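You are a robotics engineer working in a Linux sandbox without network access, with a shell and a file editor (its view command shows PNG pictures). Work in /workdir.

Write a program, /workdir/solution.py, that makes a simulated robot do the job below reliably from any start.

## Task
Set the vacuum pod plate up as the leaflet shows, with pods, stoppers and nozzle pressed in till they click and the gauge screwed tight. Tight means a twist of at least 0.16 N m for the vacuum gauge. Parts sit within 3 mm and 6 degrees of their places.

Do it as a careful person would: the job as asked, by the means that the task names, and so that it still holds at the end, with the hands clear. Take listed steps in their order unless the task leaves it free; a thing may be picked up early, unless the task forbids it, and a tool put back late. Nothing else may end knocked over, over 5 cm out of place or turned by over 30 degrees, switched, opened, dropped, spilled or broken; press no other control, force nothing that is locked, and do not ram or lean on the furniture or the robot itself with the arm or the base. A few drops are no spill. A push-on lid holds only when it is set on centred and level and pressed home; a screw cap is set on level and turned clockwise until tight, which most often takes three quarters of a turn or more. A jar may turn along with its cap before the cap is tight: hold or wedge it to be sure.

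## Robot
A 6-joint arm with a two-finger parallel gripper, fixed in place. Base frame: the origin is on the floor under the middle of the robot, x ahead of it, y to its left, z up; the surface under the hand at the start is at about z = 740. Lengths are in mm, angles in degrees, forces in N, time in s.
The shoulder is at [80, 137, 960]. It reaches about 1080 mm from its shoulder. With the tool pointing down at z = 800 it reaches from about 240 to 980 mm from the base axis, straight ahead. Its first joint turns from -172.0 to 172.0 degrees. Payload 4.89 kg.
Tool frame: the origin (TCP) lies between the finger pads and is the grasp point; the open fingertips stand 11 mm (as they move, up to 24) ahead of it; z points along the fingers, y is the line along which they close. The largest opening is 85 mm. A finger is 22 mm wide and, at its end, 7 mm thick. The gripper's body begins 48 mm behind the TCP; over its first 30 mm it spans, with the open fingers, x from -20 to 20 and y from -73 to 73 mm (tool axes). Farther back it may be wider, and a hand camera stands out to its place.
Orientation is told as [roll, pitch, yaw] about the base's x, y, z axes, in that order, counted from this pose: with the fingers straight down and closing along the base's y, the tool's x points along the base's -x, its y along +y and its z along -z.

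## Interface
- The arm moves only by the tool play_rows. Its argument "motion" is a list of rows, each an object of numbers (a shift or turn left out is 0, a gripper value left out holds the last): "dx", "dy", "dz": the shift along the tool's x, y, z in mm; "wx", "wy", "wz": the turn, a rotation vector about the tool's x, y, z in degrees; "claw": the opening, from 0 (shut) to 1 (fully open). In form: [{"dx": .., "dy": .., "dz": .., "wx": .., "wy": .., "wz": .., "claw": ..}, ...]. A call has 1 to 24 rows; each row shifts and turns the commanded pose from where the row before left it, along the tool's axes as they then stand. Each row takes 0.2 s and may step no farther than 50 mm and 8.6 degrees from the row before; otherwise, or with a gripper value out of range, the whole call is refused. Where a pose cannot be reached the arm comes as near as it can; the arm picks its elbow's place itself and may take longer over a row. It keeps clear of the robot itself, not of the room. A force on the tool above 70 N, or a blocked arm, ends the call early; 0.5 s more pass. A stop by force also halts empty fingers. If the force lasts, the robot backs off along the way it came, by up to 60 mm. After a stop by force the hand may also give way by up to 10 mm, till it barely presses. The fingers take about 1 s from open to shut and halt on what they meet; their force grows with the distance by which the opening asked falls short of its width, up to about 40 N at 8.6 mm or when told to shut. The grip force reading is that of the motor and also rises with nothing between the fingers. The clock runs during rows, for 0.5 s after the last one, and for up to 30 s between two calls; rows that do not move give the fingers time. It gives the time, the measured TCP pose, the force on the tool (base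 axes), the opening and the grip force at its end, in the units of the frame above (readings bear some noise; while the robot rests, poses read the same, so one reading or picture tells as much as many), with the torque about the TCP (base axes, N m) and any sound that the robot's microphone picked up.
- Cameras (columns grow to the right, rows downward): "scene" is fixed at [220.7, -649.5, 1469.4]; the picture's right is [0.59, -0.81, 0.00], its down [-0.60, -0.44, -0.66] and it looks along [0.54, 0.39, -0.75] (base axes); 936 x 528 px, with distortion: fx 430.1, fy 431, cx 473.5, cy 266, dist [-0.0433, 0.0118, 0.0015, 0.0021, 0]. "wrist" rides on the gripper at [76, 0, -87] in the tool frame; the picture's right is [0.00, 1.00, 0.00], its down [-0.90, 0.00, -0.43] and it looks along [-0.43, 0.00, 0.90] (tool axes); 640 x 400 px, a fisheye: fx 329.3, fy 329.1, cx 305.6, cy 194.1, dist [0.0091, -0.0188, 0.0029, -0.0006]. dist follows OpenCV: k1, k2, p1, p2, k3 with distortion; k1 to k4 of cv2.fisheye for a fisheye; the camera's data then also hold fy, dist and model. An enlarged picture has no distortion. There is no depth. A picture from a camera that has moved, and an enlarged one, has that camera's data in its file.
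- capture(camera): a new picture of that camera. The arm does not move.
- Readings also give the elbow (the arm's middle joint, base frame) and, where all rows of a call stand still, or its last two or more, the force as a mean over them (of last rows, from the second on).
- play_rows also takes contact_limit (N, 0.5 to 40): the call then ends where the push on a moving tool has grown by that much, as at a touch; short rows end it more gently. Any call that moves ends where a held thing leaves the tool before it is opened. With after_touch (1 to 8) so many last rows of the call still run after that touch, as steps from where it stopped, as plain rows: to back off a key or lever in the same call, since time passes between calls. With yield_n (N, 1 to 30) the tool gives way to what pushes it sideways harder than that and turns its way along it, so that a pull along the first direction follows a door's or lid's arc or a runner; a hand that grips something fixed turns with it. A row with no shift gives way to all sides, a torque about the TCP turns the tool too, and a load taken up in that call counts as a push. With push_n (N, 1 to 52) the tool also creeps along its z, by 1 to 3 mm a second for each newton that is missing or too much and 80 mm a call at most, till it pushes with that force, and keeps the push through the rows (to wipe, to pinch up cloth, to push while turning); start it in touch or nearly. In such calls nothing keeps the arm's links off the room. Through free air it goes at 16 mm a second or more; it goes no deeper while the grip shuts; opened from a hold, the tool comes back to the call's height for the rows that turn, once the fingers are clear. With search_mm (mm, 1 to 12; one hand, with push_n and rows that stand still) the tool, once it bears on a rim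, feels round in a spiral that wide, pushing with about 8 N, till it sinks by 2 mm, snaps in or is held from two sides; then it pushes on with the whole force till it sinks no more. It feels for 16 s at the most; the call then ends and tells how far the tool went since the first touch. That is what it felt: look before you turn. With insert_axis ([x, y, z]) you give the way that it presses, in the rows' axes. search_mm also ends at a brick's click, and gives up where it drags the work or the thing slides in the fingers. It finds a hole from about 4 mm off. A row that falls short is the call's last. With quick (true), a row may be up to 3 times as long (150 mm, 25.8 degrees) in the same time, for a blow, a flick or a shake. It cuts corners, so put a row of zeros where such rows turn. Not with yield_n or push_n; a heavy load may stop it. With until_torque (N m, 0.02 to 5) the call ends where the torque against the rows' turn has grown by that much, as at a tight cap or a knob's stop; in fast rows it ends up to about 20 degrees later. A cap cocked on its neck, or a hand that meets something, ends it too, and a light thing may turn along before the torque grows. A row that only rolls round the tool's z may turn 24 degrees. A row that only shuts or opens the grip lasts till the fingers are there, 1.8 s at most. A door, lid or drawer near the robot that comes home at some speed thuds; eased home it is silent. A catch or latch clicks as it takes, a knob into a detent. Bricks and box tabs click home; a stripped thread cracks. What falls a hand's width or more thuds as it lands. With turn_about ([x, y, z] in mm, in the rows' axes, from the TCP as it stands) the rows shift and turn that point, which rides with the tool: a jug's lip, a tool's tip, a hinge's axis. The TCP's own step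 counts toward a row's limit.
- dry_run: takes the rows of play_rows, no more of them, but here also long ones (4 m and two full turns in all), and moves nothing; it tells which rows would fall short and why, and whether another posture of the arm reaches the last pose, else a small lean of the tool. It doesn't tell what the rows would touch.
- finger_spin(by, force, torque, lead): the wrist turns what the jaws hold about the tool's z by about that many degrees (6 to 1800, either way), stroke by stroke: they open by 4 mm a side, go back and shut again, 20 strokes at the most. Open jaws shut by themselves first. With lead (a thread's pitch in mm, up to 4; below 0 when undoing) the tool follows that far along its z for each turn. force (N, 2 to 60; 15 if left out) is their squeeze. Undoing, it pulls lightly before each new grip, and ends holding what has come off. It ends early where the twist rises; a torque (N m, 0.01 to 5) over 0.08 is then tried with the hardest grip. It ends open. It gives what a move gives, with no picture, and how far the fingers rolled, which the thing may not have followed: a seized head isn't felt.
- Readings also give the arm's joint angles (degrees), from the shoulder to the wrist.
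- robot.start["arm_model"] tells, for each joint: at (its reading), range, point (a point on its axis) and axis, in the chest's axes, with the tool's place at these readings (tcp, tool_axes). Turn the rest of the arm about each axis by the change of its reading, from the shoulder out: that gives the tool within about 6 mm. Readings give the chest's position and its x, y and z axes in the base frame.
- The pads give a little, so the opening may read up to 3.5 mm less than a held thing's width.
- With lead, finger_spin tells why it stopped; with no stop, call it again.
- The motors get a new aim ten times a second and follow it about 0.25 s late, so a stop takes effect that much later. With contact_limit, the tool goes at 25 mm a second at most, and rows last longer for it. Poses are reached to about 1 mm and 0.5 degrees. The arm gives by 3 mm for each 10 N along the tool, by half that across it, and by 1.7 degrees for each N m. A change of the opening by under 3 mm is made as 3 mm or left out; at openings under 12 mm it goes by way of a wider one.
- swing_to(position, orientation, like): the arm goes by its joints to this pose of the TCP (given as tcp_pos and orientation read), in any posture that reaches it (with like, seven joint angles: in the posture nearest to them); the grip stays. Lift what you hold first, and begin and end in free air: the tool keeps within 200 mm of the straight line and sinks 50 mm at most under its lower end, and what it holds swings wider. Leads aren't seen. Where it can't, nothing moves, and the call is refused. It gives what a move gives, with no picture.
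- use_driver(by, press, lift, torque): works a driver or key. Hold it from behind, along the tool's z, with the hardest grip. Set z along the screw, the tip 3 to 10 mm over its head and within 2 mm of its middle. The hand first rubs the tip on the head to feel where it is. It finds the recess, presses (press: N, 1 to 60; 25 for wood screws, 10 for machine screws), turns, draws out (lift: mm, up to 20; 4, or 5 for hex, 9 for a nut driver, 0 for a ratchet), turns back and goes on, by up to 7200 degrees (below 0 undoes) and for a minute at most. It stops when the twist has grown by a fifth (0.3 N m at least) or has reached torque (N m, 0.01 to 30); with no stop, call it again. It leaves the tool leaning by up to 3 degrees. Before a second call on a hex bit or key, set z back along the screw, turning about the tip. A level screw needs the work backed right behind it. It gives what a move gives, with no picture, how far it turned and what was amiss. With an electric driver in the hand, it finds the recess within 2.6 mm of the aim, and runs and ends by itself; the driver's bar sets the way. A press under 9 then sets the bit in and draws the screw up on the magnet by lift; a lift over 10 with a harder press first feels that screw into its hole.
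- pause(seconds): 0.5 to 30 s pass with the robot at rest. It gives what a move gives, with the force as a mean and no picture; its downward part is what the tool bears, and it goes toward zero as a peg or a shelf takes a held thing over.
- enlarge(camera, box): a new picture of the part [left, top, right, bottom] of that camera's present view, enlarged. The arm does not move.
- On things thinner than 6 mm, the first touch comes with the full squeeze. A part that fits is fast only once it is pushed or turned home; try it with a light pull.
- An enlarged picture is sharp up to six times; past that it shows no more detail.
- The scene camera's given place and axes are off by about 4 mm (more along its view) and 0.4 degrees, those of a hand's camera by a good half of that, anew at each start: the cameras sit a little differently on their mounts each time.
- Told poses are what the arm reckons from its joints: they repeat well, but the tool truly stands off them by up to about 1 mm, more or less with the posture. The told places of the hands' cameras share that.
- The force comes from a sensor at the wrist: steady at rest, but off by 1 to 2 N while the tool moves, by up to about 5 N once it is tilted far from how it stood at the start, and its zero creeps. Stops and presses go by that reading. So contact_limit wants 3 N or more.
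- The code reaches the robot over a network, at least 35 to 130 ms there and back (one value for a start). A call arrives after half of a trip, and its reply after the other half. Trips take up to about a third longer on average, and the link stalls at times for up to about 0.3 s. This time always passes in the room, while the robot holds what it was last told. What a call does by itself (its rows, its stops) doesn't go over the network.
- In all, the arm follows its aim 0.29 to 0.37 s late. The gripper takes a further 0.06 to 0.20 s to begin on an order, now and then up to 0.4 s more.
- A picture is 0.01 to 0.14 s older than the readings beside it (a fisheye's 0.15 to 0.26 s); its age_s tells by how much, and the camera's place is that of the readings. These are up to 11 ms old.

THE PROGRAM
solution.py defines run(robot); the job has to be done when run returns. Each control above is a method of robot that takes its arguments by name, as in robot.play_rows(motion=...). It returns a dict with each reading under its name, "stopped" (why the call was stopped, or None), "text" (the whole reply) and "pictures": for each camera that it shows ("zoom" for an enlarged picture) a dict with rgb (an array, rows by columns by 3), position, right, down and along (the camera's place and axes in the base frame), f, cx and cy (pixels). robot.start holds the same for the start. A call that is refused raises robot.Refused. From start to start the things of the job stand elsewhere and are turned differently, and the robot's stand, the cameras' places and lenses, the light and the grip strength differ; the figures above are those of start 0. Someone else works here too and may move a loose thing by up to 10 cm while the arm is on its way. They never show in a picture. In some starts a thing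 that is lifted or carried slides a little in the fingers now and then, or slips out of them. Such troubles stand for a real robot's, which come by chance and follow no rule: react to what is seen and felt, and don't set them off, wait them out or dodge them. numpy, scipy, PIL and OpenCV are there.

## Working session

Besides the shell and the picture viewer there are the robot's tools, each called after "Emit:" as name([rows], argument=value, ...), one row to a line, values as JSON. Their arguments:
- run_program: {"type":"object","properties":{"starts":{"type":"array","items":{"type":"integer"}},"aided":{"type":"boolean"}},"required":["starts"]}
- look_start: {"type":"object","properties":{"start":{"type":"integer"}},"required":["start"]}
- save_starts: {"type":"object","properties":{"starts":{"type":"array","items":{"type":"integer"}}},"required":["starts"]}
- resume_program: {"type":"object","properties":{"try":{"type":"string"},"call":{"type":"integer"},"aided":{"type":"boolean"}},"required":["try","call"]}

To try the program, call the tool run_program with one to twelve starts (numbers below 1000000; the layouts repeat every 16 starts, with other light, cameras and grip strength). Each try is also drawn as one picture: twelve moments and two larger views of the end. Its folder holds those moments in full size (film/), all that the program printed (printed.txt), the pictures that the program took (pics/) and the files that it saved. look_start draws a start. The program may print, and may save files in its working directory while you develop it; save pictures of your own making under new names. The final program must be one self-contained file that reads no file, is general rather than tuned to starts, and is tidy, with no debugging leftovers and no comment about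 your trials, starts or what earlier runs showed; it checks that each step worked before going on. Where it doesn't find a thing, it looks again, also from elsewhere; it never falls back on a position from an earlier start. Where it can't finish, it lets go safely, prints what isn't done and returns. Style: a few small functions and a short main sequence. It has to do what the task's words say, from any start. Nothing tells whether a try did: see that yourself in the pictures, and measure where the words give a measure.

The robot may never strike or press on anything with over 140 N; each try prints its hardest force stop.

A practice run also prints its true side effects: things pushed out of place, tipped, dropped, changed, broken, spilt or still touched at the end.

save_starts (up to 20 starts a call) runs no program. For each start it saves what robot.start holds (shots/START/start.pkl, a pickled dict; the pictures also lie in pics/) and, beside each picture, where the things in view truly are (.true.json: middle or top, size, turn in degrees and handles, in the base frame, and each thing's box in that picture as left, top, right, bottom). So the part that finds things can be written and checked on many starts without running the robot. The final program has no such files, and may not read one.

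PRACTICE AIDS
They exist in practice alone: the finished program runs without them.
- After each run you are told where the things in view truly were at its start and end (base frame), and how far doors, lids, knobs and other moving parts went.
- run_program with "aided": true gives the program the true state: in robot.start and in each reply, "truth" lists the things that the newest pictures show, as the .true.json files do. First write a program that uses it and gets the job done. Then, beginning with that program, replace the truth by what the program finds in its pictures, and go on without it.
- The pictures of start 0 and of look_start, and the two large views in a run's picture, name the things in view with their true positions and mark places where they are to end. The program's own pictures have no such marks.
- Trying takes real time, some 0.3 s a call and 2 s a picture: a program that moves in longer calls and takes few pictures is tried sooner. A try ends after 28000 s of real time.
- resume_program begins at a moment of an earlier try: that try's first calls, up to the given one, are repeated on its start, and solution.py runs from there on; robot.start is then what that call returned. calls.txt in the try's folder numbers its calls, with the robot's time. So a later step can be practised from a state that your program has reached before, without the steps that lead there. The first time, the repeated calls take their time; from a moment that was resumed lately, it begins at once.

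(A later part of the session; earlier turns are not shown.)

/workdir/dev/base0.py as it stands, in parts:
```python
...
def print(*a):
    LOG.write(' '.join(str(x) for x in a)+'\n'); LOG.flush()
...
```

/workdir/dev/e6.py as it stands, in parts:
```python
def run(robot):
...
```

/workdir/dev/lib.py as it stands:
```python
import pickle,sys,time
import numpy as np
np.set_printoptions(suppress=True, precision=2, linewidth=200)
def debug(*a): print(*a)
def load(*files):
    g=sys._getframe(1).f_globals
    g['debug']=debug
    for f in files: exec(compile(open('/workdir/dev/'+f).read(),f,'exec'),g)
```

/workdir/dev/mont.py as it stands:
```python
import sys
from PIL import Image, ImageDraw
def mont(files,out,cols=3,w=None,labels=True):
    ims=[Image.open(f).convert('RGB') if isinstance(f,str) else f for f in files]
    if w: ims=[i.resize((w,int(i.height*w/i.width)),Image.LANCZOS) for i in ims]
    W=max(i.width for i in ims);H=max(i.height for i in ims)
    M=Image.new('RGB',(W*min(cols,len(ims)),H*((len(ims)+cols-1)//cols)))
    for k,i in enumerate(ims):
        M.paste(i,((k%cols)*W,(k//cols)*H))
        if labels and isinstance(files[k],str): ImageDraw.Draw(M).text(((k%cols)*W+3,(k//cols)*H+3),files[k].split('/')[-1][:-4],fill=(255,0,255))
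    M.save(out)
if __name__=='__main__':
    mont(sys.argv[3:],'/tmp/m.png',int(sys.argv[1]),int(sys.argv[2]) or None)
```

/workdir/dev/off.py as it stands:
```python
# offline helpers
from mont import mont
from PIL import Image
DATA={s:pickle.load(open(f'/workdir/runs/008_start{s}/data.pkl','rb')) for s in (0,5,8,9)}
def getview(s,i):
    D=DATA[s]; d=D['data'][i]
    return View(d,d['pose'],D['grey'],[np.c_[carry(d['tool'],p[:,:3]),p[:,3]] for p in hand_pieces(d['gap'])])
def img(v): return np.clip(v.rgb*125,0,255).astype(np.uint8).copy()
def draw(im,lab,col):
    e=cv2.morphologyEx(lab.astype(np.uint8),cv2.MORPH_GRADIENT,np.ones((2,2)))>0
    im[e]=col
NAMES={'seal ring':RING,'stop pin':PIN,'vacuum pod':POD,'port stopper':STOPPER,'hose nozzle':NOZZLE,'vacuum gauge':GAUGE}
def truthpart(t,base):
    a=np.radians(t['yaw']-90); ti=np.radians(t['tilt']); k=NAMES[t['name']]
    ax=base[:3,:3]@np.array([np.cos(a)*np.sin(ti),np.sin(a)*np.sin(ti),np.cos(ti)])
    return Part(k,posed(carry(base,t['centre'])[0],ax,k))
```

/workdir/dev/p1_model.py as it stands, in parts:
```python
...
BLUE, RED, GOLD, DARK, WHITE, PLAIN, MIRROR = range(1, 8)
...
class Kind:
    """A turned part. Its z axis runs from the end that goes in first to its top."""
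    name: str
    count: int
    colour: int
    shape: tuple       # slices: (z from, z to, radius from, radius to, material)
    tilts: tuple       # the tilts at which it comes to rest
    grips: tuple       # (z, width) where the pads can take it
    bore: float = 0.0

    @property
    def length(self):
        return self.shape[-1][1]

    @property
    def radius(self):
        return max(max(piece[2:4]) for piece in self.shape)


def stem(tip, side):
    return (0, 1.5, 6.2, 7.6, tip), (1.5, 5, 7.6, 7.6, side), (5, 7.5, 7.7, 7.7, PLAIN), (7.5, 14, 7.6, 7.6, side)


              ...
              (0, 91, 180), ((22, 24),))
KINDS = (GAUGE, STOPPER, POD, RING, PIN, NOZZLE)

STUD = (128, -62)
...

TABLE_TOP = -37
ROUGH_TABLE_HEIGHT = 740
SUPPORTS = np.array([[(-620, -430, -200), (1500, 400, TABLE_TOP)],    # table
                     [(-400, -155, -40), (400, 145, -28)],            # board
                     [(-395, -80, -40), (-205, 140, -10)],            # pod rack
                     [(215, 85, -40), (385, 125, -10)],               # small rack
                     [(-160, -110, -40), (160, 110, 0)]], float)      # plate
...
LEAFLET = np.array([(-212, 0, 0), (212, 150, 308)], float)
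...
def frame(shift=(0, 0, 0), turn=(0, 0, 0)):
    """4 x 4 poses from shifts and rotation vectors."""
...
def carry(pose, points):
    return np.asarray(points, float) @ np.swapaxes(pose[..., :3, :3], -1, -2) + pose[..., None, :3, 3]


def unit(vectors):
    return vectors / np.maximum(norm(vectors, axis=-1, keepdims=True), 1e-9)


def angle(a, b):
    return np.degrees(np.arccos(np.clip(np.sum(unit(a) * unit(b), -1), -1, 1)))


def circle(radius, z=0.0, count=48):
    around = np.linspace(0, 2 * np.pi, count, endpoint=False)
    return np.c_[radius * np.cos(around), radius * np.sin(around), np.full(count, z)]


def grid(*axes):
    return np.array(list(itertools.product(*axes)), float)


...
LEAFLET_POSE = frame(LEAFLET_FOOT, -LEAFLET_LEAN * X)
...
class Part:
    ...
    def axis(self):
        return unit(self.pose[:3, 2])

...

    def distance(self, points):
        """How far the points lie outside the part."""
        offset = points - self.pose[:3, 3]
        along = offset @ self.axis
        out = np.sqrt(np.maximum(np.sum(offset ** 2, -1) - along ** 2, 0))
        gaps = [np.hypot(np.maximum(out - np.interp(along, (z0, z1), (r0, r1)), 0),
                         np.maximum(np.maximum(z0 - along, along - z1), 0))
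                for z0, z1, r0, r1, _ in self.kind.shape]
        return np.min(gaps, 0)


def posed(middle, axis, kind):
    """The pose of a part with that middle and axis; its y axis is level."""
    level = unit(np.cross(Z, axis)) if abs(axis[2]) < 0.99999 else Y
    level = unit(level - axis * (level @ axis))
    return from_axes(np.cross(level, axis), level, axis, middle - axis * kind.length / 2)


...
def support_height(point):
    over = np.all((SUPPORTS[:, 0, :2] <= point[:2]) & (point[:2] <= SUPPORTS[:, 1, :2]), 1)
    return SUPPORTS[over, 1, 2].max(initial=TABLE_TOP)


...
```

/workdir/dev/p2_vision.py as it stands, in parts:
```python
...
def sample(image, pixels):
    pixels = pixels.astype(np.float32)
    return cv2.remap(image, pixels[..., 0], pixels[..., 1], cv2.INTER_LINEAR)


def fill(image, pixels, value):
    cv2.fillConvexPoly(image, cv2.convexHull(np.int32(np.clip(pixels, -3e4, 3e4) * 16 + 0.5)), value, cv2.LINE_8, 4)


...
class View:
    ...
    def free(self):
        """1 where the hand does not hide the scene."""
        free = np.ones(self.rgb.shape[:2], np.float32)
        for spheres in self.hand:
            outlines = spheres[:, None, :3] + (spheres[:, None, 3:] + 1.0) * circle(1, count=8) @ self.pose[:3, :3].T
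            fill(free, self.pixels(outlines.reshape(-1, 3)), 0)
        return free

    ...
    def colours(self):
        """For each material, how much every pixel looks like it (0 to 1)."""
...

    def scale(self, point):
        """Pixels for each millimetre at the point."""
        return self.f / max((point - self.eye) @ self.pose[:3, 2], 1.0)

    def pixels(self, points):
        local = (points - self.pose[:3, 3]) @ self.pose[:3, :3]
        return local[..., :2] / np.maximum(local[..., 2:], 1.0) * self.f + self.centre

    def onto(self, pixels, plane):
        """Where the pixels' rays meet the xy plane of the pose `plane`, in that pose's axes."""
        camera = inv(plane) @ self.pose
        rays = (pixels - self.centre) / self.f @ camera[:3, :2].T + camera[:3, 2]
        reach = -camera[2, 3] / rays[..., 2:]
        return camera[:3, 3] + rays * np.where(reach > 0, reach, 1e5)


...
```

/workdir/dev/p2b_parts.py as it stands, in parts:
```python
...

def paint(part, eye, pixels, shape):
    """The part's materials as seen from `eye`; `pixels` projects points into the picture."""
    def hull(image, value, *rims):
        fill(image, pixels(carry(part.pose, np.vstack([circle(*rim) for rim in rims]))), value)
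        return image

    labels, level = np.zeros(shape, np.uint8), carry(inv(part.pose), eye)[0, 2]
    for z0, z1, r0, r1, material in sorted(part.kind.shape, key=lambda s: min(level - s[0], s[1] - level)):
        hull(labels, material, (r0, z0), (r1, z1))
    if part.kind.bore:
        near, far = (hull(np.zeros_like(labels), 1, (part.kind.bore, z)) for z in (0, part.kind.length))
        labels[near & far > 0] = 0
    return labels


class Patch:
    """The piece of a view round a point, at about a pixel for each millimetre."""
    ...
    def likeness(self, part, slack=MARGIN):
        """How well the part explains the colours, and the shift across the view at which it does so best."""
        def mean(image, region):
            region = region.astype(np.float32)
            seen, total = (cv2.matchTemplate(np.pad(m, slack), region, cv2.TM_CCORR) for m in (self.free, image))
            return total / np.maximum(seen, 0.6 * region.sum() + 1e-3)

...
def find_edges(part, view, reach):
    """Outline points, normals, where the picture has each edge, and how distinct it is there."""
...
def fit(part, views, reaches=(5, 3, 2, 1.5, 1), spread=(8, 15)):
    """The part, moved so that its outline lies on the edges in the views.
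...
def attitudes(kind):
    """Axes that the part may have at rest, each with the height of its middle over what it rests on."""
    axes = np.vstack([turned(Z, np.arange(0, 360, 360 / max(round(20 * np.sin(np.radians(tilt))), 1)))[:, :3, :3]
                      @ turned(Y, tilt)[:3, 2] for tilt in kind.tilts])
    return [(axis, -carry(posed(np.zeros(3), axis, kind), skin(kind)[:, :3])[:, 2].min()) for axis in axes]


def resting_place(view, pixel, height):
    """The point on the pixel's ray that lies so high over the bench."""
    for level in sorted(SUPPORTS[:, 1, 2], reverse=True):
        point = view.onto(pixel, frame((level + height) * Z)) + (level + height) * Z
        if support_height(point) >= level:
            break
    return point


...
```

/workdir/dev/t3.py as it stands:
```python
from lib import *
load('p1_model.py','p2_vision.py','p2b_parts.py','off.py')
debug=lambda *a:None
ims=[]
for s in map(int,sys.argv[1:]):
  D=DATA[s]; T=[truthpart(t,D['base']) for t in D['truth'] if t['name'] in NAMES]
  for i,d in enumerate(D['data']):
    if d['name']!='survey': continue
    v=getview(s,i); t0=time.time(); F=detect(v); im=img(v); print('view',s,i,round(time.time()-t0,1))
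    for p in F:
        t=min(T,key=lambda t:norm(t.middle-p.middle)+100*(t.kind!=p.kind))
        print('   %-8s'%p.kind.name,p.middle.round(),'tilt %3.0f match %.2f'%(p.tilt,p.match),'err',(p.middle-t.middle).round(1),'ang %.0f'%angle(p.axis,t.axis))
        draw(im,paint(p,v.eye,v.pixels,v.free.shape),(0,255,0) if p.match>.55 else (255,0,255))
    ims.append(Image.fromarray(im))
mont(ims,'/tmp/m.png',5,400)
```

```bash
cd /workdir/dev; cat > t5.py <<'EOF'
from lib import *
load('p1_model.py','p2_vision.py','p2b_parts.py','off.py')
# residual per profile location for a kind
want=sys.argv[1]; R=pickle.load(open(f'/tmp/fits_{want}.pkl','rb')); k=[k for k in KINDS if k.name==want][0]
rows=[]
for (s,i),pose in R.items():
    p=Part(k,pose)
    for v in (getview(s,i),getview(s,i+1)):
        pts,n,seen,dist=find_edges(p,v,1.5); px=v.pixels(carry(p.pose,pts)); sc=v.scale(p.middle); m=np.sum((seen-px)*n,1)/sc
        dr=np.sum((v.pixels(carry(p.pose,pts+.01*unit(pts*(1,1,0))))-px)*n,1)/sc/.01
        dz=np.sum((v.pixels(carry(p.pose,pts+.01*Z))-px)*n,1)/sc/.01
        rows.append(np.c_[norm(pts[:,:2],axis=1).round(2),pts[:,2].round(2),dr,dz,m][dist>.7])
A=np.vstack(rows)
rims=sorted({(z,r) for z0,z1,r0,r1,_ in k.shape for r,z in ((r0,z0),(r1,z1))})
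for z,r in rims:
    B=A[(abs(A[:,0]-r)<.02)&(abs(A[:,1]-z)<.02)]
    if len(B)>8:
        f=least_squares(lambda v:np.r_[B[:,2:4]@v-B[:,4],v*.1],np.zeros(2),loss='cauchy',f_scale=.15); print('rim z',z,'r',r,len(B),'dr,dz',f.x)
for z0,z1,r0,r1,_ in k.shape:
    B=A[(A[:,1]>z0+.05)&(A[:,1]<z1-.05)]
    if len(B)>4: print('side',z0,z1,r0,r1,len(B),'dr %.2f'%np.median(B[:,4]/B[:,2]))
EOF
for k in gauge pod stopper nozzle ring; do echo $k; python3 t5.py $k; done
```

```text
gauge
rim z 0 r 13 96 dr,dz [-0.07 -0.03]
rim z 12 r 13 61 dr,dz [-0.51 -0.98]
rim z 12 r 21 80 dr,dz [-0.83 -0.76]
rim z 14.5 r 23.5 277 dr,dz [-0.05 -0.64]
rim z 31 r 23.5 383 dr,dz [-0.16  0.23]
rim z 31.9 r 21.4 507 dr,dz [-0.33  0.08]
rim z 31.9 r 22.5 121 dr,dz [ 0.24 -0.19]
rim z 32 r 21.4 508 dr,dz [-0.33 -0.02]
side 0 12 13 13 40 dr -0.09
side 12 14.5 21 23.5 6 dr -0.07
side 14.5 31 23.5 23.5 176 dr -0.23
pod
rim z 0 r 6.2 79 dr,dz [0.16 0.06]
rim z 1.5 r 7.6 121 dr,dz [ 0.12 -0.06]
rim z 5 r 7.6 26 dr,dz [0.11 0.23]
rim z 5 r 7.7 37 dr,dz [0.05 0.22]
rim z 7.5 r 7.6 16 dr,dz [-0.01  0.09]
rim z 7.5 r 7.7 27 dr,dz [-0.15  0.09]
rim z 14 r 7.6 9 dr,dz [-0.44 -1.56]
rim z 14 r 22 589 dr,dz [-0.11 -0.03]
rim z 38 r 22 9 dr,dz [0.15 0.11]
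rim z 41.5 r 26 319 dr,dz [-0.06  0.43]
rim z 50 r 26 559 dr,dz [-0.11 -0.21]
rim z 55.5 r 16 54 dr,dz [0.47 0.03]
rim z 57 r 14.5 195 dr,dz [0.19 0.17]
side 0 1.5 6.2 7.6 8 dr 0.25
side 1.5 5 7.6 7.6 24 dr 0.08
side 5 7.5 7.7 7.7 16 dr 0.07
side 7.5 14 7.6 7.6 29 dr -0.47
side 14 38 22 22 250 dr 0.02
side 38 41.5 22 26 24 dr -0.25
side 41.5 50 26 26 140 dr -0.07
side 55.5 57 16 14.5 12 dr 0.51
stopper
rim z 0 r 6.2 44 dr,dz [ 0.04 -0.04]
rim z 1.5 r 7.6 115 dr,dz [0.06 0.02]
rim z 5 r 7.6 85 dr,dz [0.05 0.01]
rim z 5 r 7.7 89 dr,dz [-0.04  0.01]
rim z 7.5 r 7.6 72 dr,dz [0.04 0.02]
rim z 7.5 r 7.7 74 dr,dz [-0.05  0.02]
rim z 14 r 12.5 375 dr,dz [-0.11 -0.04]
rim z 17.3 r 12.5 219 dr,dz [-0.06 -0.23]
rim z 29 r 10 293 dr,dz [-0.18  0.24]
rim z 30 r 9 77 dr,dz [ 0.13 -0.03]
side 0 1.5 6.2 7.6 8 dr 0.01
side 1.5 5 7.6 7.6 16 dr -0.07
side 5 7.5 7.7 7.7 6 dr 0.04
side 7.5 14 7.6 7.6 14 dr -0.01
side 14 17.3 12.5 12.5 64 dr -0.12
side 19 29 10 10 48 dr -0.03
nozzle
rim z 0 r 6.2 91 dr,dz [0.06 0.08]
rim z 1.5 r 7.6 65 dr,dz [ 0.04 -0.02]
rim z 5 r 7.6 126 dr,dz [0.13 0.01]
rim z 5 r 7.7 136 dr,dz [0.04 0.02]
rim z 7.5 r 7.6 134 dr,dz [0.12 0.04]
rim z 7.5 r 7.7 137 dr,dz [0.03 0.03]
rim z 14 r 11.9 125 dr,dz [0.03 0.05]
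rim z 29.5 r 11.9 143 dr,dz [-0.45 -0.62]
rim z 30.5 r 7.5 11 dr,dz [-0.17 -0.18]
rim z 36.375 r 7.5 57 dr,dz [0.15 0.06]
rim z 42.25 r 7.5 59 dr,dz [0.14 0.15]
rim z 48.125 r 7.5 59 dr,dz [0.11 0.26]
rim z 54.0 r 6.3 106 dr,dz [-0.33 -0.  ]
side 0 1.5 6.2 7.6 16 dr 0.01
side 1.5 5 7.6 7.6 32 dr -0.06
side 5 7.5 7.7 7.7 16 dr 0.09
side 7.5 14 7.6 7.6 38 dr -0.01
side 14 29.5 11.9 11.9 160 dr 0.01
side 30.5 36.375 7.5 6.3 32 dr 0.14
side 36.375 42.25 7.5 6.3 45 dr 0.17
side 42.25 48.125 7.5 6.3 44 dr 0.14
side 48.125 54.0 7.5 6.3 48 dr -0.14
ring
rim z 0 r 26 919 dr,dz [-0.03  0.14]
rim z 10 r 26 1349 dr,dz [-0.03 -0.06]
side 0 10 26 26 240 dr -0.01
```

```bash
cd /workdir/dev; python3 - <<'EOF'
s=open('p1_model.py').read()
a=s.index("def stem("); b=s.index("KINDS = (")
s=s[:a]+'''STEM = 14


def stem(tip, side):
    return (0, 1.5, 6.25, 7.7, tip), (1.5, 5, 7.7, 7.7, side), (5, 7.5, 7.7, 7.7, PLAIN), (7.5, STEM, 7.7, 7.7, side)


GAUGE = Kind("gauge", 1, DARK,
             ((0, 11, 12.9, 12.9, GOLD), (11, 14, 20, 23.4, DARK), (14, 31.2, 23.4, 23.4, DARK),
              (31.2, 31.9, 23.4, 22.6, DARK), (31.9, 32, 21.05, 21.05, WHITE)),
             (0, 53, 91, 180), ((22, 47),))
STOPPER = Kind("stopper", 2, RED,
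               stem(RED, RED) + ((STEM, 17, 12.4, 12.4, RED), (17, 19, 12.4, 10, RED),
                                 (19, 29.1, 9.95, 9.95, RED), (29.1, 30, 9.95, 9.1, RED)),
               (0, 70, 103, 180), ((25, 20), (15.7, 25)))
POD = Kind("pod", 4, BLUE,
           stem(PLAIN, MIRROR) + ((STEM, 38, 22, 22, BLUE), (38, 42, 22, 26, BLUE), (42, 49.3, 26, 26, BLUE),
                                  (49.3, 50, 26, 25.3, BLUE), (50, 55.5, 16.3, 16.3, MIRROR), (55.5, 57, 16.3, 14.8, PLAIN)),
           (0, 82, 180), ((45.7, 52), (24, 44)))
RING = Kind("ring", 4, DARK, ((0, 10, 26, 26, DARK),), (0, 20, 45), ((5, 52),), bore=16.6)
PIN = Kind("pin", 3, GOLD,
           ((0, 1, 4, 5, PLAIN), (1, STEM, 5, 5, MIRROR), (STEM, 72, 8, 8, GOLD), (72, 73, 8, 7, GOLD)),
           (0, 90, 180), ((58, 16), (42, 16)))
NOZZLE = Kind("nozzle", 1, GOLD,
              stem(GOLD, GOLD) + ((STEM, 28, 11.9, 11.9, GOLD), (28, 29.5, 11.9, 10.4, GOLD), (29.5, 30.5, 6.2, 6.2, GOLD))
              + tuple((z, z + 5.875, 7.65, 6.15, GOLD) for z in (30.5, 36.375, 42.25, 48.125)),
              (0, 91, 180), ((22, 24),))
'''+s[b:]
open('p1_model.py','w').write(s)

s=open('p2_vision.py').read()
s=s.replace('''    def scale(self, point):''','''    def shows(self, part):
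        """The share of the part that is in the picture and not behind the hand."""
        return sample(self.free, self.pixels(part.skin[None, :, :3])).mean()

    def scale(self, point):''')
open('p2_vision.py','w').write(s)
s=open('p1_model.py').read()
s=s.replace('''    def distance(self, points):''','''    @property
    def skin(self):
        return np.c_[carry(self.pose, skin(self.kind)[:, :3]), skin(self.kind)[:, 3]]

    def distance(self, points):''')
open('p1_model.py','w').write(s)

s=open('p2b_parts.py').read()
a=s.index("def resting_place")
s=s[:a]+'''def resting(view, pixel, kind, axis, height):
    """The part with that axis whose middle shows at the pixel, on the bench or with its stem in a hole."""
    for level in sorted(SUPPORTS[:, 1, 2], reverse=True):
        sunk = level > BOARD_TOP and axis[2] > 0.99 and kind not in (RING, GAUGE)
        plane = frame((level + height - STEM * sunk) * Z)
        middle = carry(plane, view.onto(pixel, plane))[0]
        if support_height(middle) >= level:
            break
    return Part(kind, posed(middle, axis, kind))


def identify(view, pixel, kinds):
    """The part that best explains what the view shows at that pixel, or None."""
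    guesses = []
    for kind in kinds:
        patch = Patch(view, resting(view, pixel, kind, X, kind.radius).middle, kind)
        for attitude in attitudes(kind):
            part = resting(view, pixel, kind, *attitude)
            score, shift = patch.likeness(part)
            guesses.append((score, resting(view, view.pixels(part.middle + shift), kind, *attitude)))
    tried = []
    for score, guess in sorted(guesses, key=lambda guess: -guess[0]):
        if score > 0.3 and len(tried) < 4 and all(guess.kind != t.kind or angle(guess.axis, t.axis) > 30 for t in tried):
            tried.append(guess)
    return max((fit(guess, [view]) for guess in tried), key=lambda part: part.match, default=None)


def detect(view):
    """All parts that the view shows on the bench."""
    height, width = view.free.shape
    ground = view.onto(np.dstack(np.meshgrid(np.arange(width), np.arange(height))), frame(-15 * Z))
    searched = view.free * (abs(ground[..., 0]) < 590) * (abs(ground[..., 1] + 20) < 385)
    fill(searched, view.pixels(carry(LEAFLET_POSE, grid(LEAFLET[:, 0], (0,), (50, LEAFLET[1, 2])))), 0)
    scale, found = view.scale(ground[height // 2, width // 2]), []
    for colour, size, least in ((BLUE, 12, 0.35), (RED, 7, 0.35), (GOLD, 8, 0.3), (DARK, 14, 0.55)):
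        mask = np.uint8(view.colours[colour] * searched > 0.3)
        cv2.drawContours(mask, cv2.findContours(mask, cv2.RETR_EXTERNAL, cv2.CHAIN_APPROX_SIMPLE)[0], -1, 1, cv2.FILLED)
        left = cv2.GaussianBlur(np.float32(mask), (0, 0), size * scale)
        for _ in range(14):
            if left.max() < least:
                break
            pixel = np.array(cv2.minMaxLoc(left)[3], float)
            cv2.circle(left, np.int32(pixel), int(22 * scale), 0, cv2.FILLED)
            part = identify(view, pixel, [kind for kind in KINDS if kind.colour == colour])
            if part and part.match > FAIR_MATCH:
                fill(left, view.pixels(part.skin[:, :3]), 0)
                if view.shows(part) > 0.8 and (colour != GOLD or norm(part.middle[:2] - STUD) > 25):
                    found.append(part)
    return [part for part in found if not any(
        other.kind.colour == part.kind.colour and other.match > part.match and other.distance(part.middle) < 2 for other in found)]
'''
s=s.replace("def paint(part","FAIR_MATCH = 0.55\n\n\ndef paint(part",1)
open('p2b_parts.py','w').write(s)
s=open('p1_model.py').read()
s=s.replace("TABLE_TOP = -37","TABLE_TOP, BOARD_TOP = -37, -28").replace("(400, 145, -28)],            # board","(400, 145, BOARD_TOP)],      # board")
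open('p1_model.py','w').write(s)
EOF
sed -i "s/if d\['name'\]!='survey': continue/if d['name'] not in ('survey',): continue/" t3.py
python3 t3.py 0 5 > /tmp/a.txt & python3 t3.py 8 9 > /tmp/b.txt; wait; cat /tmp/a.txt /tmp/b.txt | cut -c1-100
```

```text
view 0 0 5.5
   pod      [-345. -151.   -1.] tilt   3 match 0.86 err [-1.6 -1.  -1.2] ang 3
   pod      [-312.  173.  -15.] tilt  83 match 0.91 err [ 1.6 -0.6 -2. ] ang 7
   pod      [-487.   24.  -11.] tilt 180 match 0.88 err [-0.1  0.3 -1.9] ang 0
   pin      [-240.  -58.   12.] tilt   0 match 0.80 err [-0.8 -1.2  1. ] ang 0
   pin      [-300.  -58.   12.] tilt   0 match 0.81 err [-1.  -0.7  1.1] ang 0
   pin      [-360.  -59.   15.] tilt   1 match 0.81 err [-0.7 -1.5  4.5] ang 1
view 0 1 3.1
   pod      [-314.  173.  -10.] tilt  83 match 0.91 err [ 0.1 -1.3  2.9] ang 8
   pod      [-346. -152.   -1.] tilt   1 match 0.77 err [-2.6 -1.9 -1.1] ang 1
   pod      [-489.   23.  -11.] tilt 179 match 0.88 err [-2.  -0.5 -1.6] ang 1
   pin      [-362.  -60.   12.] tilt   5 match 0.84 err [-2.3 -2.8  1.1] ang 5
view 0 2 6.1
   pod      [  -3. -187.  -17.] tilt  83 match 0.92 err [-0.9  0.3 -3.8] ang 5
   ring     [281. -42. -28.] tilt   2 match 0.84 err [ 2.5 -1.3 -5. ] ang 2
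   ring     [ 125. -154.  -17.] tilt   5 match 0.75 err [-2.8 -0.7  5.8] ang 5
view 0 3 4.8
   stopper  [346.  55. -17.] tilt 102 match 0.85 err [ 1.3  1.1 -1.2] ang 151
   stopper  [ 354. -161.  -23.] tilt   2 match 0.83 err [-0.6  0.4 -0.8] ang 2
   nozzle   [344.  27. -23.] tilt  87 match 0.84 err [ 0.2  2.6 -6.7] ang 4
   gauge    [292.  58. -10.] tilt   2 match 0.76 err [1.6 0.1 2.5] ang 2
   ring     [279. -40. -25.] tilt   5 match 0.86 err [-0.1  1.4 -2.2] ang 5
   ring     [403. -62. -26.] tilt  22 match 0.78 err [ 0.3  0.6 -1.8] ang 2
   ring     [ 124. -151.  -29.] tilt   1 match 0.82 err [-3.7  1.7 -5.6] ang 1
   ring     [ 255. -158.  -27.] tilt  17 match 0.78 err [-1.   1.5 -1.9] ang 29
view 0 4 2.3
   stopper  [344.  53. -19.] tilt 103 match 0.75 err [-1.1 -0.3 -2.6] ang 151
   stopper  [ 351. -168.  -26.] tilt  69 match 0.76 err [-3.3 -6.2 -3.7] ang 69
   nozzle   [343.  24. -20.] tilt  89 match 0.83 err [-1.5 -0.6 -4. ] ang 2
   ring     [401. -62. -26.] tilt  20 match 0.69 err [-1.4 -0.  -1.4] ang 40
view 5 0 5.2
   pod      [-426.  170.  -14.] tilt  82 match 0.91 err [-2.   0.6 -0.7] ang 162
   pod      [-210. -125.    1.] tilt   0 match 0.75 err [-1.3  1.7  1.1] ang 0
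   pod      [-486.   -3.   -9.] tilt 179 match 0.95 err [-0.7  0.8  0.3] ang 1
   pod      [-411. -130.  -10.] tilt   2 match 0.90 err [-1.1  0.5 -0.3] ang 2
   pin      [-241.  -53.   13.] tilt   1 match 0.84 err [-1.3  1.4  2.1] ang 1
   pin      [-301.  -53.   12.] tilt   1 match 0.83 err [-1.   2.   1.8] ang 1
   pin      [-361.  -54.   15.] tilt   1 match 0.85 err [-0.9  0.1  4.8] ang 1
view 5 1 4.4
   pod      [-426.  171.  -15.] tilt  83 match 0.92 err [-1.3  1.  -1.8] ang 163
   pod      [-409. -128.   -8.] tilt   1 match 0.83 err [0.6 2.5 1.1] ang 1
   pod      [-484.   -2.   -9.] tilt 179 match 0.91 err [0.9 1.2 0.9] ang 1
   pin      [-360.  -52.   12.] tilt   2 match 0.81 err [0.1 1.7 0.9] ang 2
   ring     [-182.  354.  -17.] tilt  48 match 0.59 err [241.9 184.8  -3.6] ang 120
view 5 2 2.9
   pod      [-211. -127.   -3.] tilt   1 match 0.90 err [-1.9 -0.3 -2.6] ang 1
   stopper  [262.  -8. -13.] tilt   4 match 0.87 err [-1.7  1.5  0.4] ang 4
   stopper  [ 125. -169.  -28.] tilt  91 match 0.82 err [-0.3  1.8 -2.5] ang 43
   ring     [327. -29. -27.] tilt   1 match 0.76 err [ 1.8  2.8 -3.9] ang 1
view 5 3 3.8
   stopper  [262.  -9. -15.] tilt   1 match 0.91 err [-1.3  0.5 -1.1] ang 1
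   stopper  [ 124. -171.  -28.] tilt  77 match 0.85 err [-0.9  0.6 -2.3] ang 29
   nozzle   [ 218. -112.  -19.] tilt  92 match 0.85 err [-0.9  0.8 -2.3] ang 90
   nozzle   [ 234. -111.   -2.] tilt   5 match 0.72 err [15.5  0.9 14.1] ang 92
   ring     [398.  51. -26.] tilt   3 match 0.83 err [-0.7  2.5 -2.9] ang 3
   ring     [324. -31. -25.] tilt   5 match 0.88 err [-0.8  0.8 -1.4] ang 5
   ring     [ 324. -116.  -25.] tilt   5 match 0.87 err [-0.5  0.7 -1.8] ang 5
   ring     [406. -79. -25.] tilt  12 match 0.75 err [-0.2  1.1  0.6] ang 11
view 5 4 2.0
   stopper  [259. -11. -18.] tilt  57 match 0.89 err [-4.4 -1.1 -4.5] ang 57
   ring     [407. -78. -26.] tilt  17 match 0.70 err [ 1.2  2.1 -0.3] ang 10
   ring     [399.  50. -27.] tilt   4 match 0.82 err [ 0.4  1.8 -3.5] ang 4
view 8 0 6.0
   pod      [-261.  106.    4.] tilt   1 match 0.86 err [-2.   0.9  0.4] ang 1
   pod      [-368. -121.   -2.] tilt   1 match 0.89 err [-0.9  0.2 -1.2] ang 1
   pod      [-218. -141.   -0.] tilt   1 match 0.78 err [-1.6  0.9  0.6] ang 1
   pod      [-436.   53.  -13.] tilt  82 match 0.94 err [-1.3 -0.8  0.4] ang 162
   pin      [-242.  -54.   12.] tilt   1 match 0.85 err [-2.2  0.9  2.1] ang 1
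   pin      [-301.  -54.   12.] tilt   1 match 0.84 err [-1.8  0.9  1.3] ang 1
   pin      [-361.  -54.   14.] tilt   1 match 0.83 err [-1.8 -0.2  3.4] ang 1
view 8 1 5.6
   pod      [-367. -120.    0.] tilt   0 match 0.79 err [-0.6  1.2  1.1] ang 0
   pod      [-261.  107.    3.] tilt   3 match 0.89 err [-1.9  1.  -0.1] ang 3
   pod      [-437.   54.  -17.] tilt  83 match 0.91 err [-1.8 -0.4 -3.7] ang 163
   pin      [-361.  -54.   11.] tilt   1 match 0.85 err [-1.1  0.5  0.3] ang 1
   ring     [-181.  354.  -16.] tilt  47 match 0.60 err [ 77.4 248.2 -19.1] ang 47
view 8 2 4.9
   pod      [-217. -142.   -0.] tilt   0 match 0.90 err [-0.4 -0.5  0.4] ang 0
   ring     [242. -29. -28.] tilt   2 match 0.86 err [ 1.1  1.9 -4. ] ang 2
   ring     [ 190. -159.  -28.] tilt  18 match 0.71 err [ 0.8  0.  -3.4] ang 33
   ring     [ 314. -160.  -32.] tilt  18 match 0.69 err [ 4.6  0.6 -7.3] ang 4
   gauge    [  64. -180.  -18.] tilt  52 match 0.85 err [-0.9  0.2 -0.5] ang 24
view 8 3 3.3
   stopper  [394. -44. -14.] tilt   1 match 0.94 err [-1.1  0.8 -0.4] ang 1
   nozzle   [344. -42. -23.] tilt  88 match 0.87 err [-1.4  1.7 -6.1] ang 91
   ring     [308.  44. -27.] tilt   2 match 0.89 err [-2.1  1.6 -3.6] ang 2
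   ring     [238. -30. -27.] tilt   2 match 0.89 err [-2.4  0.8 -3.7] ang 2
   ring     [ 187. -160.  -28.] tilt  18 match 0.83 err [-2.3 -0.7 -3.2] ang 32
   ring     [ 308. -161.  -28.] tilt  17 match 0.80 err [-1.6 -0.2 -3.3] ang 2
view 8 4 3.4
   stopper  [312. 152. -25.] tilt  37 match 0.88 err [-3.1 -0.4 -2.5] ang 37
   stopper  [394. -45. -16.] tilt   2 match 0.85 err [-0.6 -0.2 -1.9] ang 2
   nozzle   [346. -43. -19.] tilt  91 match 0.83 err [-0.1 -0.1 -2.1] ang 90
   ring     [309.  43. -26.] tilt   3 match 0.84 err [-1.3 -0.1 -2.1] ang 3
   ring     [ 311. -154.  -17.] tilt  18 match 0.77 err [1.9 6.7 7.6] ang 3
view 9 0 5.3
   pod      [-350.   17.    3.] tilt   0 match 0.85 err [-0.6  0.9 -0.8] ang 0
   pod      [-495.  121.  -10.] tilt 180 match 0.93 err [-0.2  2.3 -0.1] ang 0
   pod      [-328. -109.   -3.] tilt   4 match 0.87 err [-1.8  1.4 -2.1] ang 4
   pin      [-241.  -59.   12.] tilt   1 match 0.82 err [-2.1 -0.3  1.6] ang 1
   pin      [-360.  -59.   15.] tilt   1 match 0.85 err [-1.5  0.   4.9] ang 1
   pin      [-301.  -59.   12.] tilt   1 match 0.79 err [-1.8  0.2  1.3] ang 1
view 9 1 4.2
   pod      [-262.   17.    3.] tilt   0 match 0.79 err [-2.3  0.1 -0.3] ang 0
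   pod      [-330. -109.    1.] tilt   1 match 0.71 err [-3.3  1.4  1.1] ang 1
   pod      [-352.   16.    3.] tilt   1 match 0.84 err [-2.1  0.6 -0.9] ang 1
   pod      [-497.  120.  -10.] tilt 180 match 0.87 err [-2.5  2.  -0.9] ang 0
   pin      [-361.  -60.   13.] tilt   4 match 0.89 err [-2.4 -0.5  2.1] ang 4
   ring     [-181.  348.  -16.] tilt  49 match 0.58 err [ 78.6 331.9 -19.2] ang 49
view 9 2 4.8
   stopper  [225. -15. -13.] tilt   3 match 0.87 err [ 0.1 -0.5  0.4] ang 3
   ring     [ -40. -157.  -27.] tilt  19 match 0.76 err [-1.1  2.1 -3.7] ang 32
   ring     [255. -73. -28.] tilt   2 match 0.82 err [ 2.   0.1 -4. ] ang 2
   ring     [ 339. -123.  -28.] tilt   1 match 0.77 err [ 2.5 -1.  -4.5] ang 1
   gauge    [ 103. -189.  -21.] tilt  92 match 0.68 err [ 0.5 -0.2 -6.9] ang 176
view 9 3 3.0
   stopper  [226. -12. -14.] tilt   1 match 0.91 err [ 0.8  2.8 -0.3] ang 1
   stopper  [401.  33. -21.] tilt   1 match 0.92 err [ 1.1  4.3 -8. ] ang 1
   ring     [331.   5. -25.] tilt   4 match 0.87 err [ 0.5  2.6 -1.9] ang 4
   ring     [252. -70. -26.] tilt   3 match 0.85 err [-0.8  3.  -3. ] ang 3
   ring     [ 336. -119.  -26.] tilt   8 match 0.85 err [-0.5  2.1 -2.1] ang 8
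   gauge    [  98. -188.  -19.] tilt  85 match 0.71 err [-3.9  0.9 -4.1] ang 176
view 9 4 1.9
   stopper  [224. -11. -13.] tilt   3 match 0.89 err [-0.8  3.8  0.8] ang 3
   stopper  [398.  30. -14.] tilt   4 match 0.86 err [-1.3  1.3 -0.2] ang 4
   nozzle   [262. 225. -29.] tilt  90 match 0.75 err [-1.2  3.  -3. ] ang 176
   ring     [329.   4. -26.] tilt   3 match 0.81 err [-2.1  1.8 -2.2] ang 3
```

```bash
cd /workdir/dev; cat > t6.py <<'EOF'
from lib import *
load('p1_model.py','p2_vision.py','p2b_parts.py','off.py')
ims=[]
for s,i in [(0,4),(5,4),(0,3),(5,11),(9,3),(9,17)]:
    D=DATA[s]; t=[truthpart(t,D['base']) for t in D['truth'] if t['name']=='vacuum gauge'][0]
    v=getview(s,i); c=np.int32(np.clip(v.pixels(t.middle),70,570)); sl=np.s_[c[1]-70:c[1]+70,c[0]-70:c[0]+70]
    p=identify(v,v.pixels(t.middle),[GAUGE,RING]); print(s,i,p and (p.kind.name,p.match,p.tilt), Patch(v,t.middle,GAUGE).likeness(t), fit(t,[v]).match,v.scale(t.middle))
    ims+=[Image.fromarray(img(v)[sl]),Image.fromarray((np.dstack([v.colours[DARK],v.colours[GOLD],v.colours[WHITE]*.5])*255).astype(np.uint8)[sl])]
mont(ims[0::2]+ims[1::2],'/tmp/m.png',6,280)
EOF
python3 t6.py
```

```text
0 4 ('gauge', 0.7192835893297264, np.float64(1.8159670356953495)) (np.float32(0.7062963), array([-1.22,  0.69, -0.19])) 0.7227953724228584 0.9768600860481186
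5 4 ('gauge', 0.7298551444472973, np.float64(1.7117289102562916)) (np.float32(0.73310494), array([0.69, 1.23, 0.09])) 0.7289486919431328 1.0428694726362595
0 3 ('gauge', 0.7590387436045235, np.float64(2.04735826864428)) (np.float32(0.7749463), array([ 1.01,  0.97, -0.19])) 0.7636571815396984 1.0929503698179004
5 11 ('gauge', 0.8352854534140388, np.float64(0.6181423406294574)) (np.float32(0.71813756), array([-0.84,  0.47, -0.26])) 0.8306545365032532 1.59623918879666
9 3 ('gauge', 0.6701972763184707, np.float64(90.71353525115038)) (np.float32(0.12407072), array([ 6.14, 17.66, -3.24])) 0.22108446406966784 0.9694440489550183
9 17 ('gauge', 0.70886934734093, np.float64(91.87354426248746)) (np.float32(0.17855728), array([  6.09,  14.65, -10.4 ])) 0.22983520334104726 1.5785910885648418
```

View /tmp/m.png

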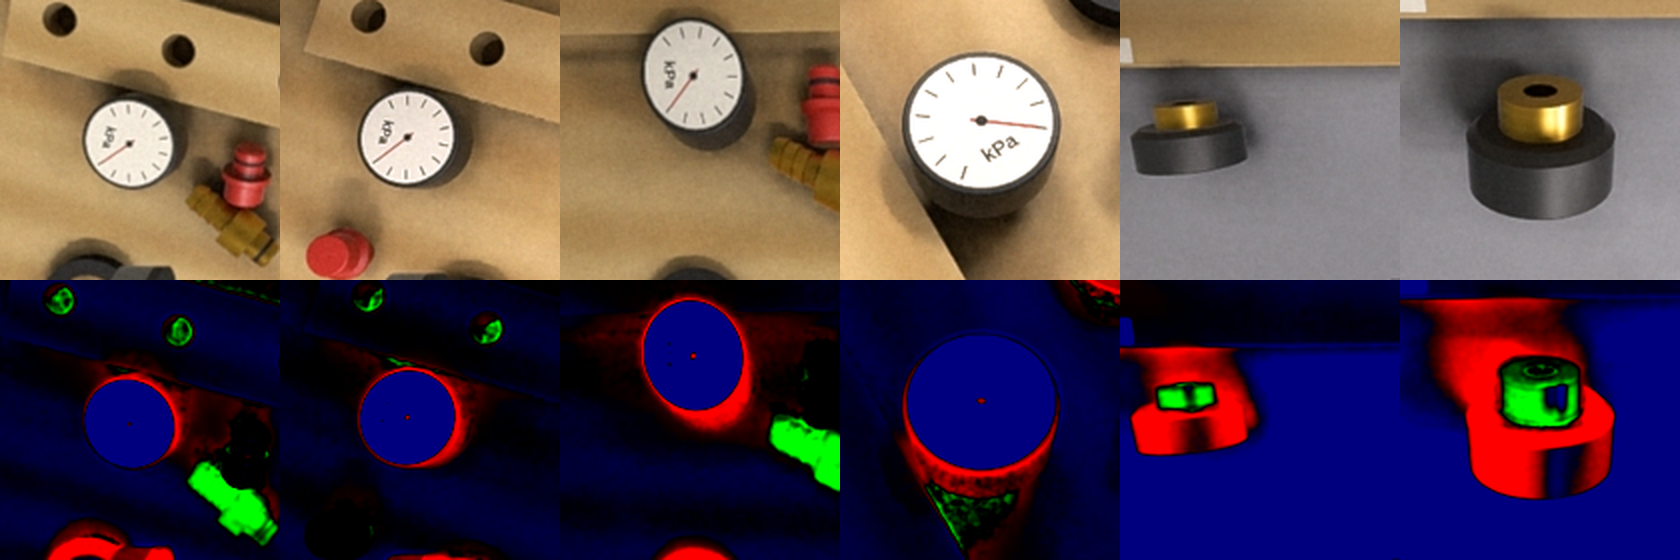

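```bash
cd /workdir/dev; python3 - <<'EOF'
s=open('p2b_parts.py').read()
s=s.replace('''        mask = np.uint8(view.colours[colour] * searched > 0.3)
        cv2.drawContours(mask, cv2.findContours(mask, cv2.RETR_EXTERNAL, cv2.CHAIN_APPROX_SIMPLE)[0], -1, 1, cv2.FILLED)
        left = cv2.GaussianBlur(np.float32(mask), (0, 0), size * scale)
        for _ in range(14):''','''        mask = view.colours[colour] * searched > 0.3
        for _ in range(2):      # closes holes as big as the part
            mask = cv2.distanceTransform(np.uint8(~mask), cv2.DIST_L2, 5) < 1.6 * size * scale
            mask = ~mask if _ == 0 else mask
        left = cv2.GaussianBlur(np.float32(mask), (0, 0), size * scale)
        for _ in range(14):''')
a=s.index("        mask = view.colours[colour] * searched"); b=s.index("        for _ in range(14):")
s=s[:a]+'''        left = blobs(view.colours[colour] * searched > 0.3, size * scale)
'''+s[b:]
s=s.replace("def detect(view):",'''def blobs(mask, size):
    """The mask with its holes closed, smoothed so that it peaks in the middle of things of that size."""
    grown = cv2.distanceTransform(np.uint8(~mask), cv2.DIST_L2, 5) < 1.6 * size
    closed = cv2.distanceTransform(np.uint8(grown), cv2.DIST_L2, 5) > 1.6 * size
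    return cv2.blur(cv2.blur(np.float32(closed), (int(2.4 * size) | 1,) * 2), (int(2.4 * size) | 1,) * 2)


def detect(view):''')
s=s.replace("(abs(ground[..., 1] + 20) < 385)","(abs(ground[..., 1] + 35) < 370)")
s=s.replace('''    return [part for part in found if not any(
        other.kind.colour == part.kind.colour and other.match > part.match and other.distance(part.middle) < 2 for other in found)]''','''    return [part for part in found if not any(
        other.kind.colour == part.kind.colour and other.match > part.match and view.covers(other, part.middle) for other in found)]''')
open('p2b_parts.py','w').write(s)
s=open('p2_vision.py').read()
s=s.replace('''    def scale(self, point):''','''    def covers(self, part, point):
        hull = cv2.convexHull(np.float32(self.pixels(part.skin[:, :3])))
        return cv2.pointPolygonTest(hull, tuple(self.pixels(point)), False) > 0

    def scale(self, point):''')
open('p2_vision.py','w').write(s)
EOF
cat > t7.py <<'EOF'
from lib import *
load('p1_model.py','p2_vision.py','p2b_parts.py','off.py')
import cProfile,pstats
def f():
    for s,i in [(0,4),(5,4),(0,0),(5,11),(9,17)]:
        t0=time.process_time(); F=detect(getview(s,i)); print([(p.kind.name,round(p.match,2)) for p in F],round(time.process_time()-t0,1))
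cProfile.run('f()','/tmp/prof'); pstats.Stats('/tmp/prof').sort_stats('tottime').print_stats(12)
EOF
python3 t7.py | cut -c1-170
```

```text
[('stopper', 0.75), ('stopper', 0.76), ('nozzle', 0.83), ('ring', 0.69)] 9.1
[('stopper', 0.89), ('ring', 0.7), ('ring', 0.82), ('gauge', 0.73)] 7.4
[('pod', 0.91), ('pod', 0.86), ('pod', 0.88), ('pin', 0.8), ('pin', 0.81), ('pin', 0.81)] 12.0
[('stopper', 0.78), ('nozzle', 0.84), ('ring', 0.71), ('ring', 0.68), ('ring', 0.67), ('ring', 0.74)] 7.6
[('gauge', 0.71), ('ring', 0.8)] 8.8
Sun Dec 27 16:50:11 2026    /tmp/prof

         17115587 function calls (17093176 primitive calls) in 45.027 seconds

   Ordered by: internal time
   List reduced from 274 to 12 due to restriction <12>

   ncalls  tottime  percall  cumtime  percall filename:lineno(function)
    31632   27.874    0.001   27.874    0.001 {matchTemplate}
   224367    0.734    0.000    0.734    0.000 {method 'reduce' of 'numpy.ufunc' objects}
    56924    0.645    0.000    0.645    0.000 p2_vision.py:72(pixels)
    60132    0.633    0.000    1.298    0.000 p1_model.py:100(frame)
    43167    0.531    0.000    1.051    0.000 p2_vision.py:76(onto)
    89629    0.495    0.000    2.900    0.000 p1_model.py:136(circle)
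   101927    0.483    0.000    0.639    0.000 p1_model.py:124(carry)
     1890    0.450    0.000    3.795    0.002 p2b_parts.py:54(outline)
```

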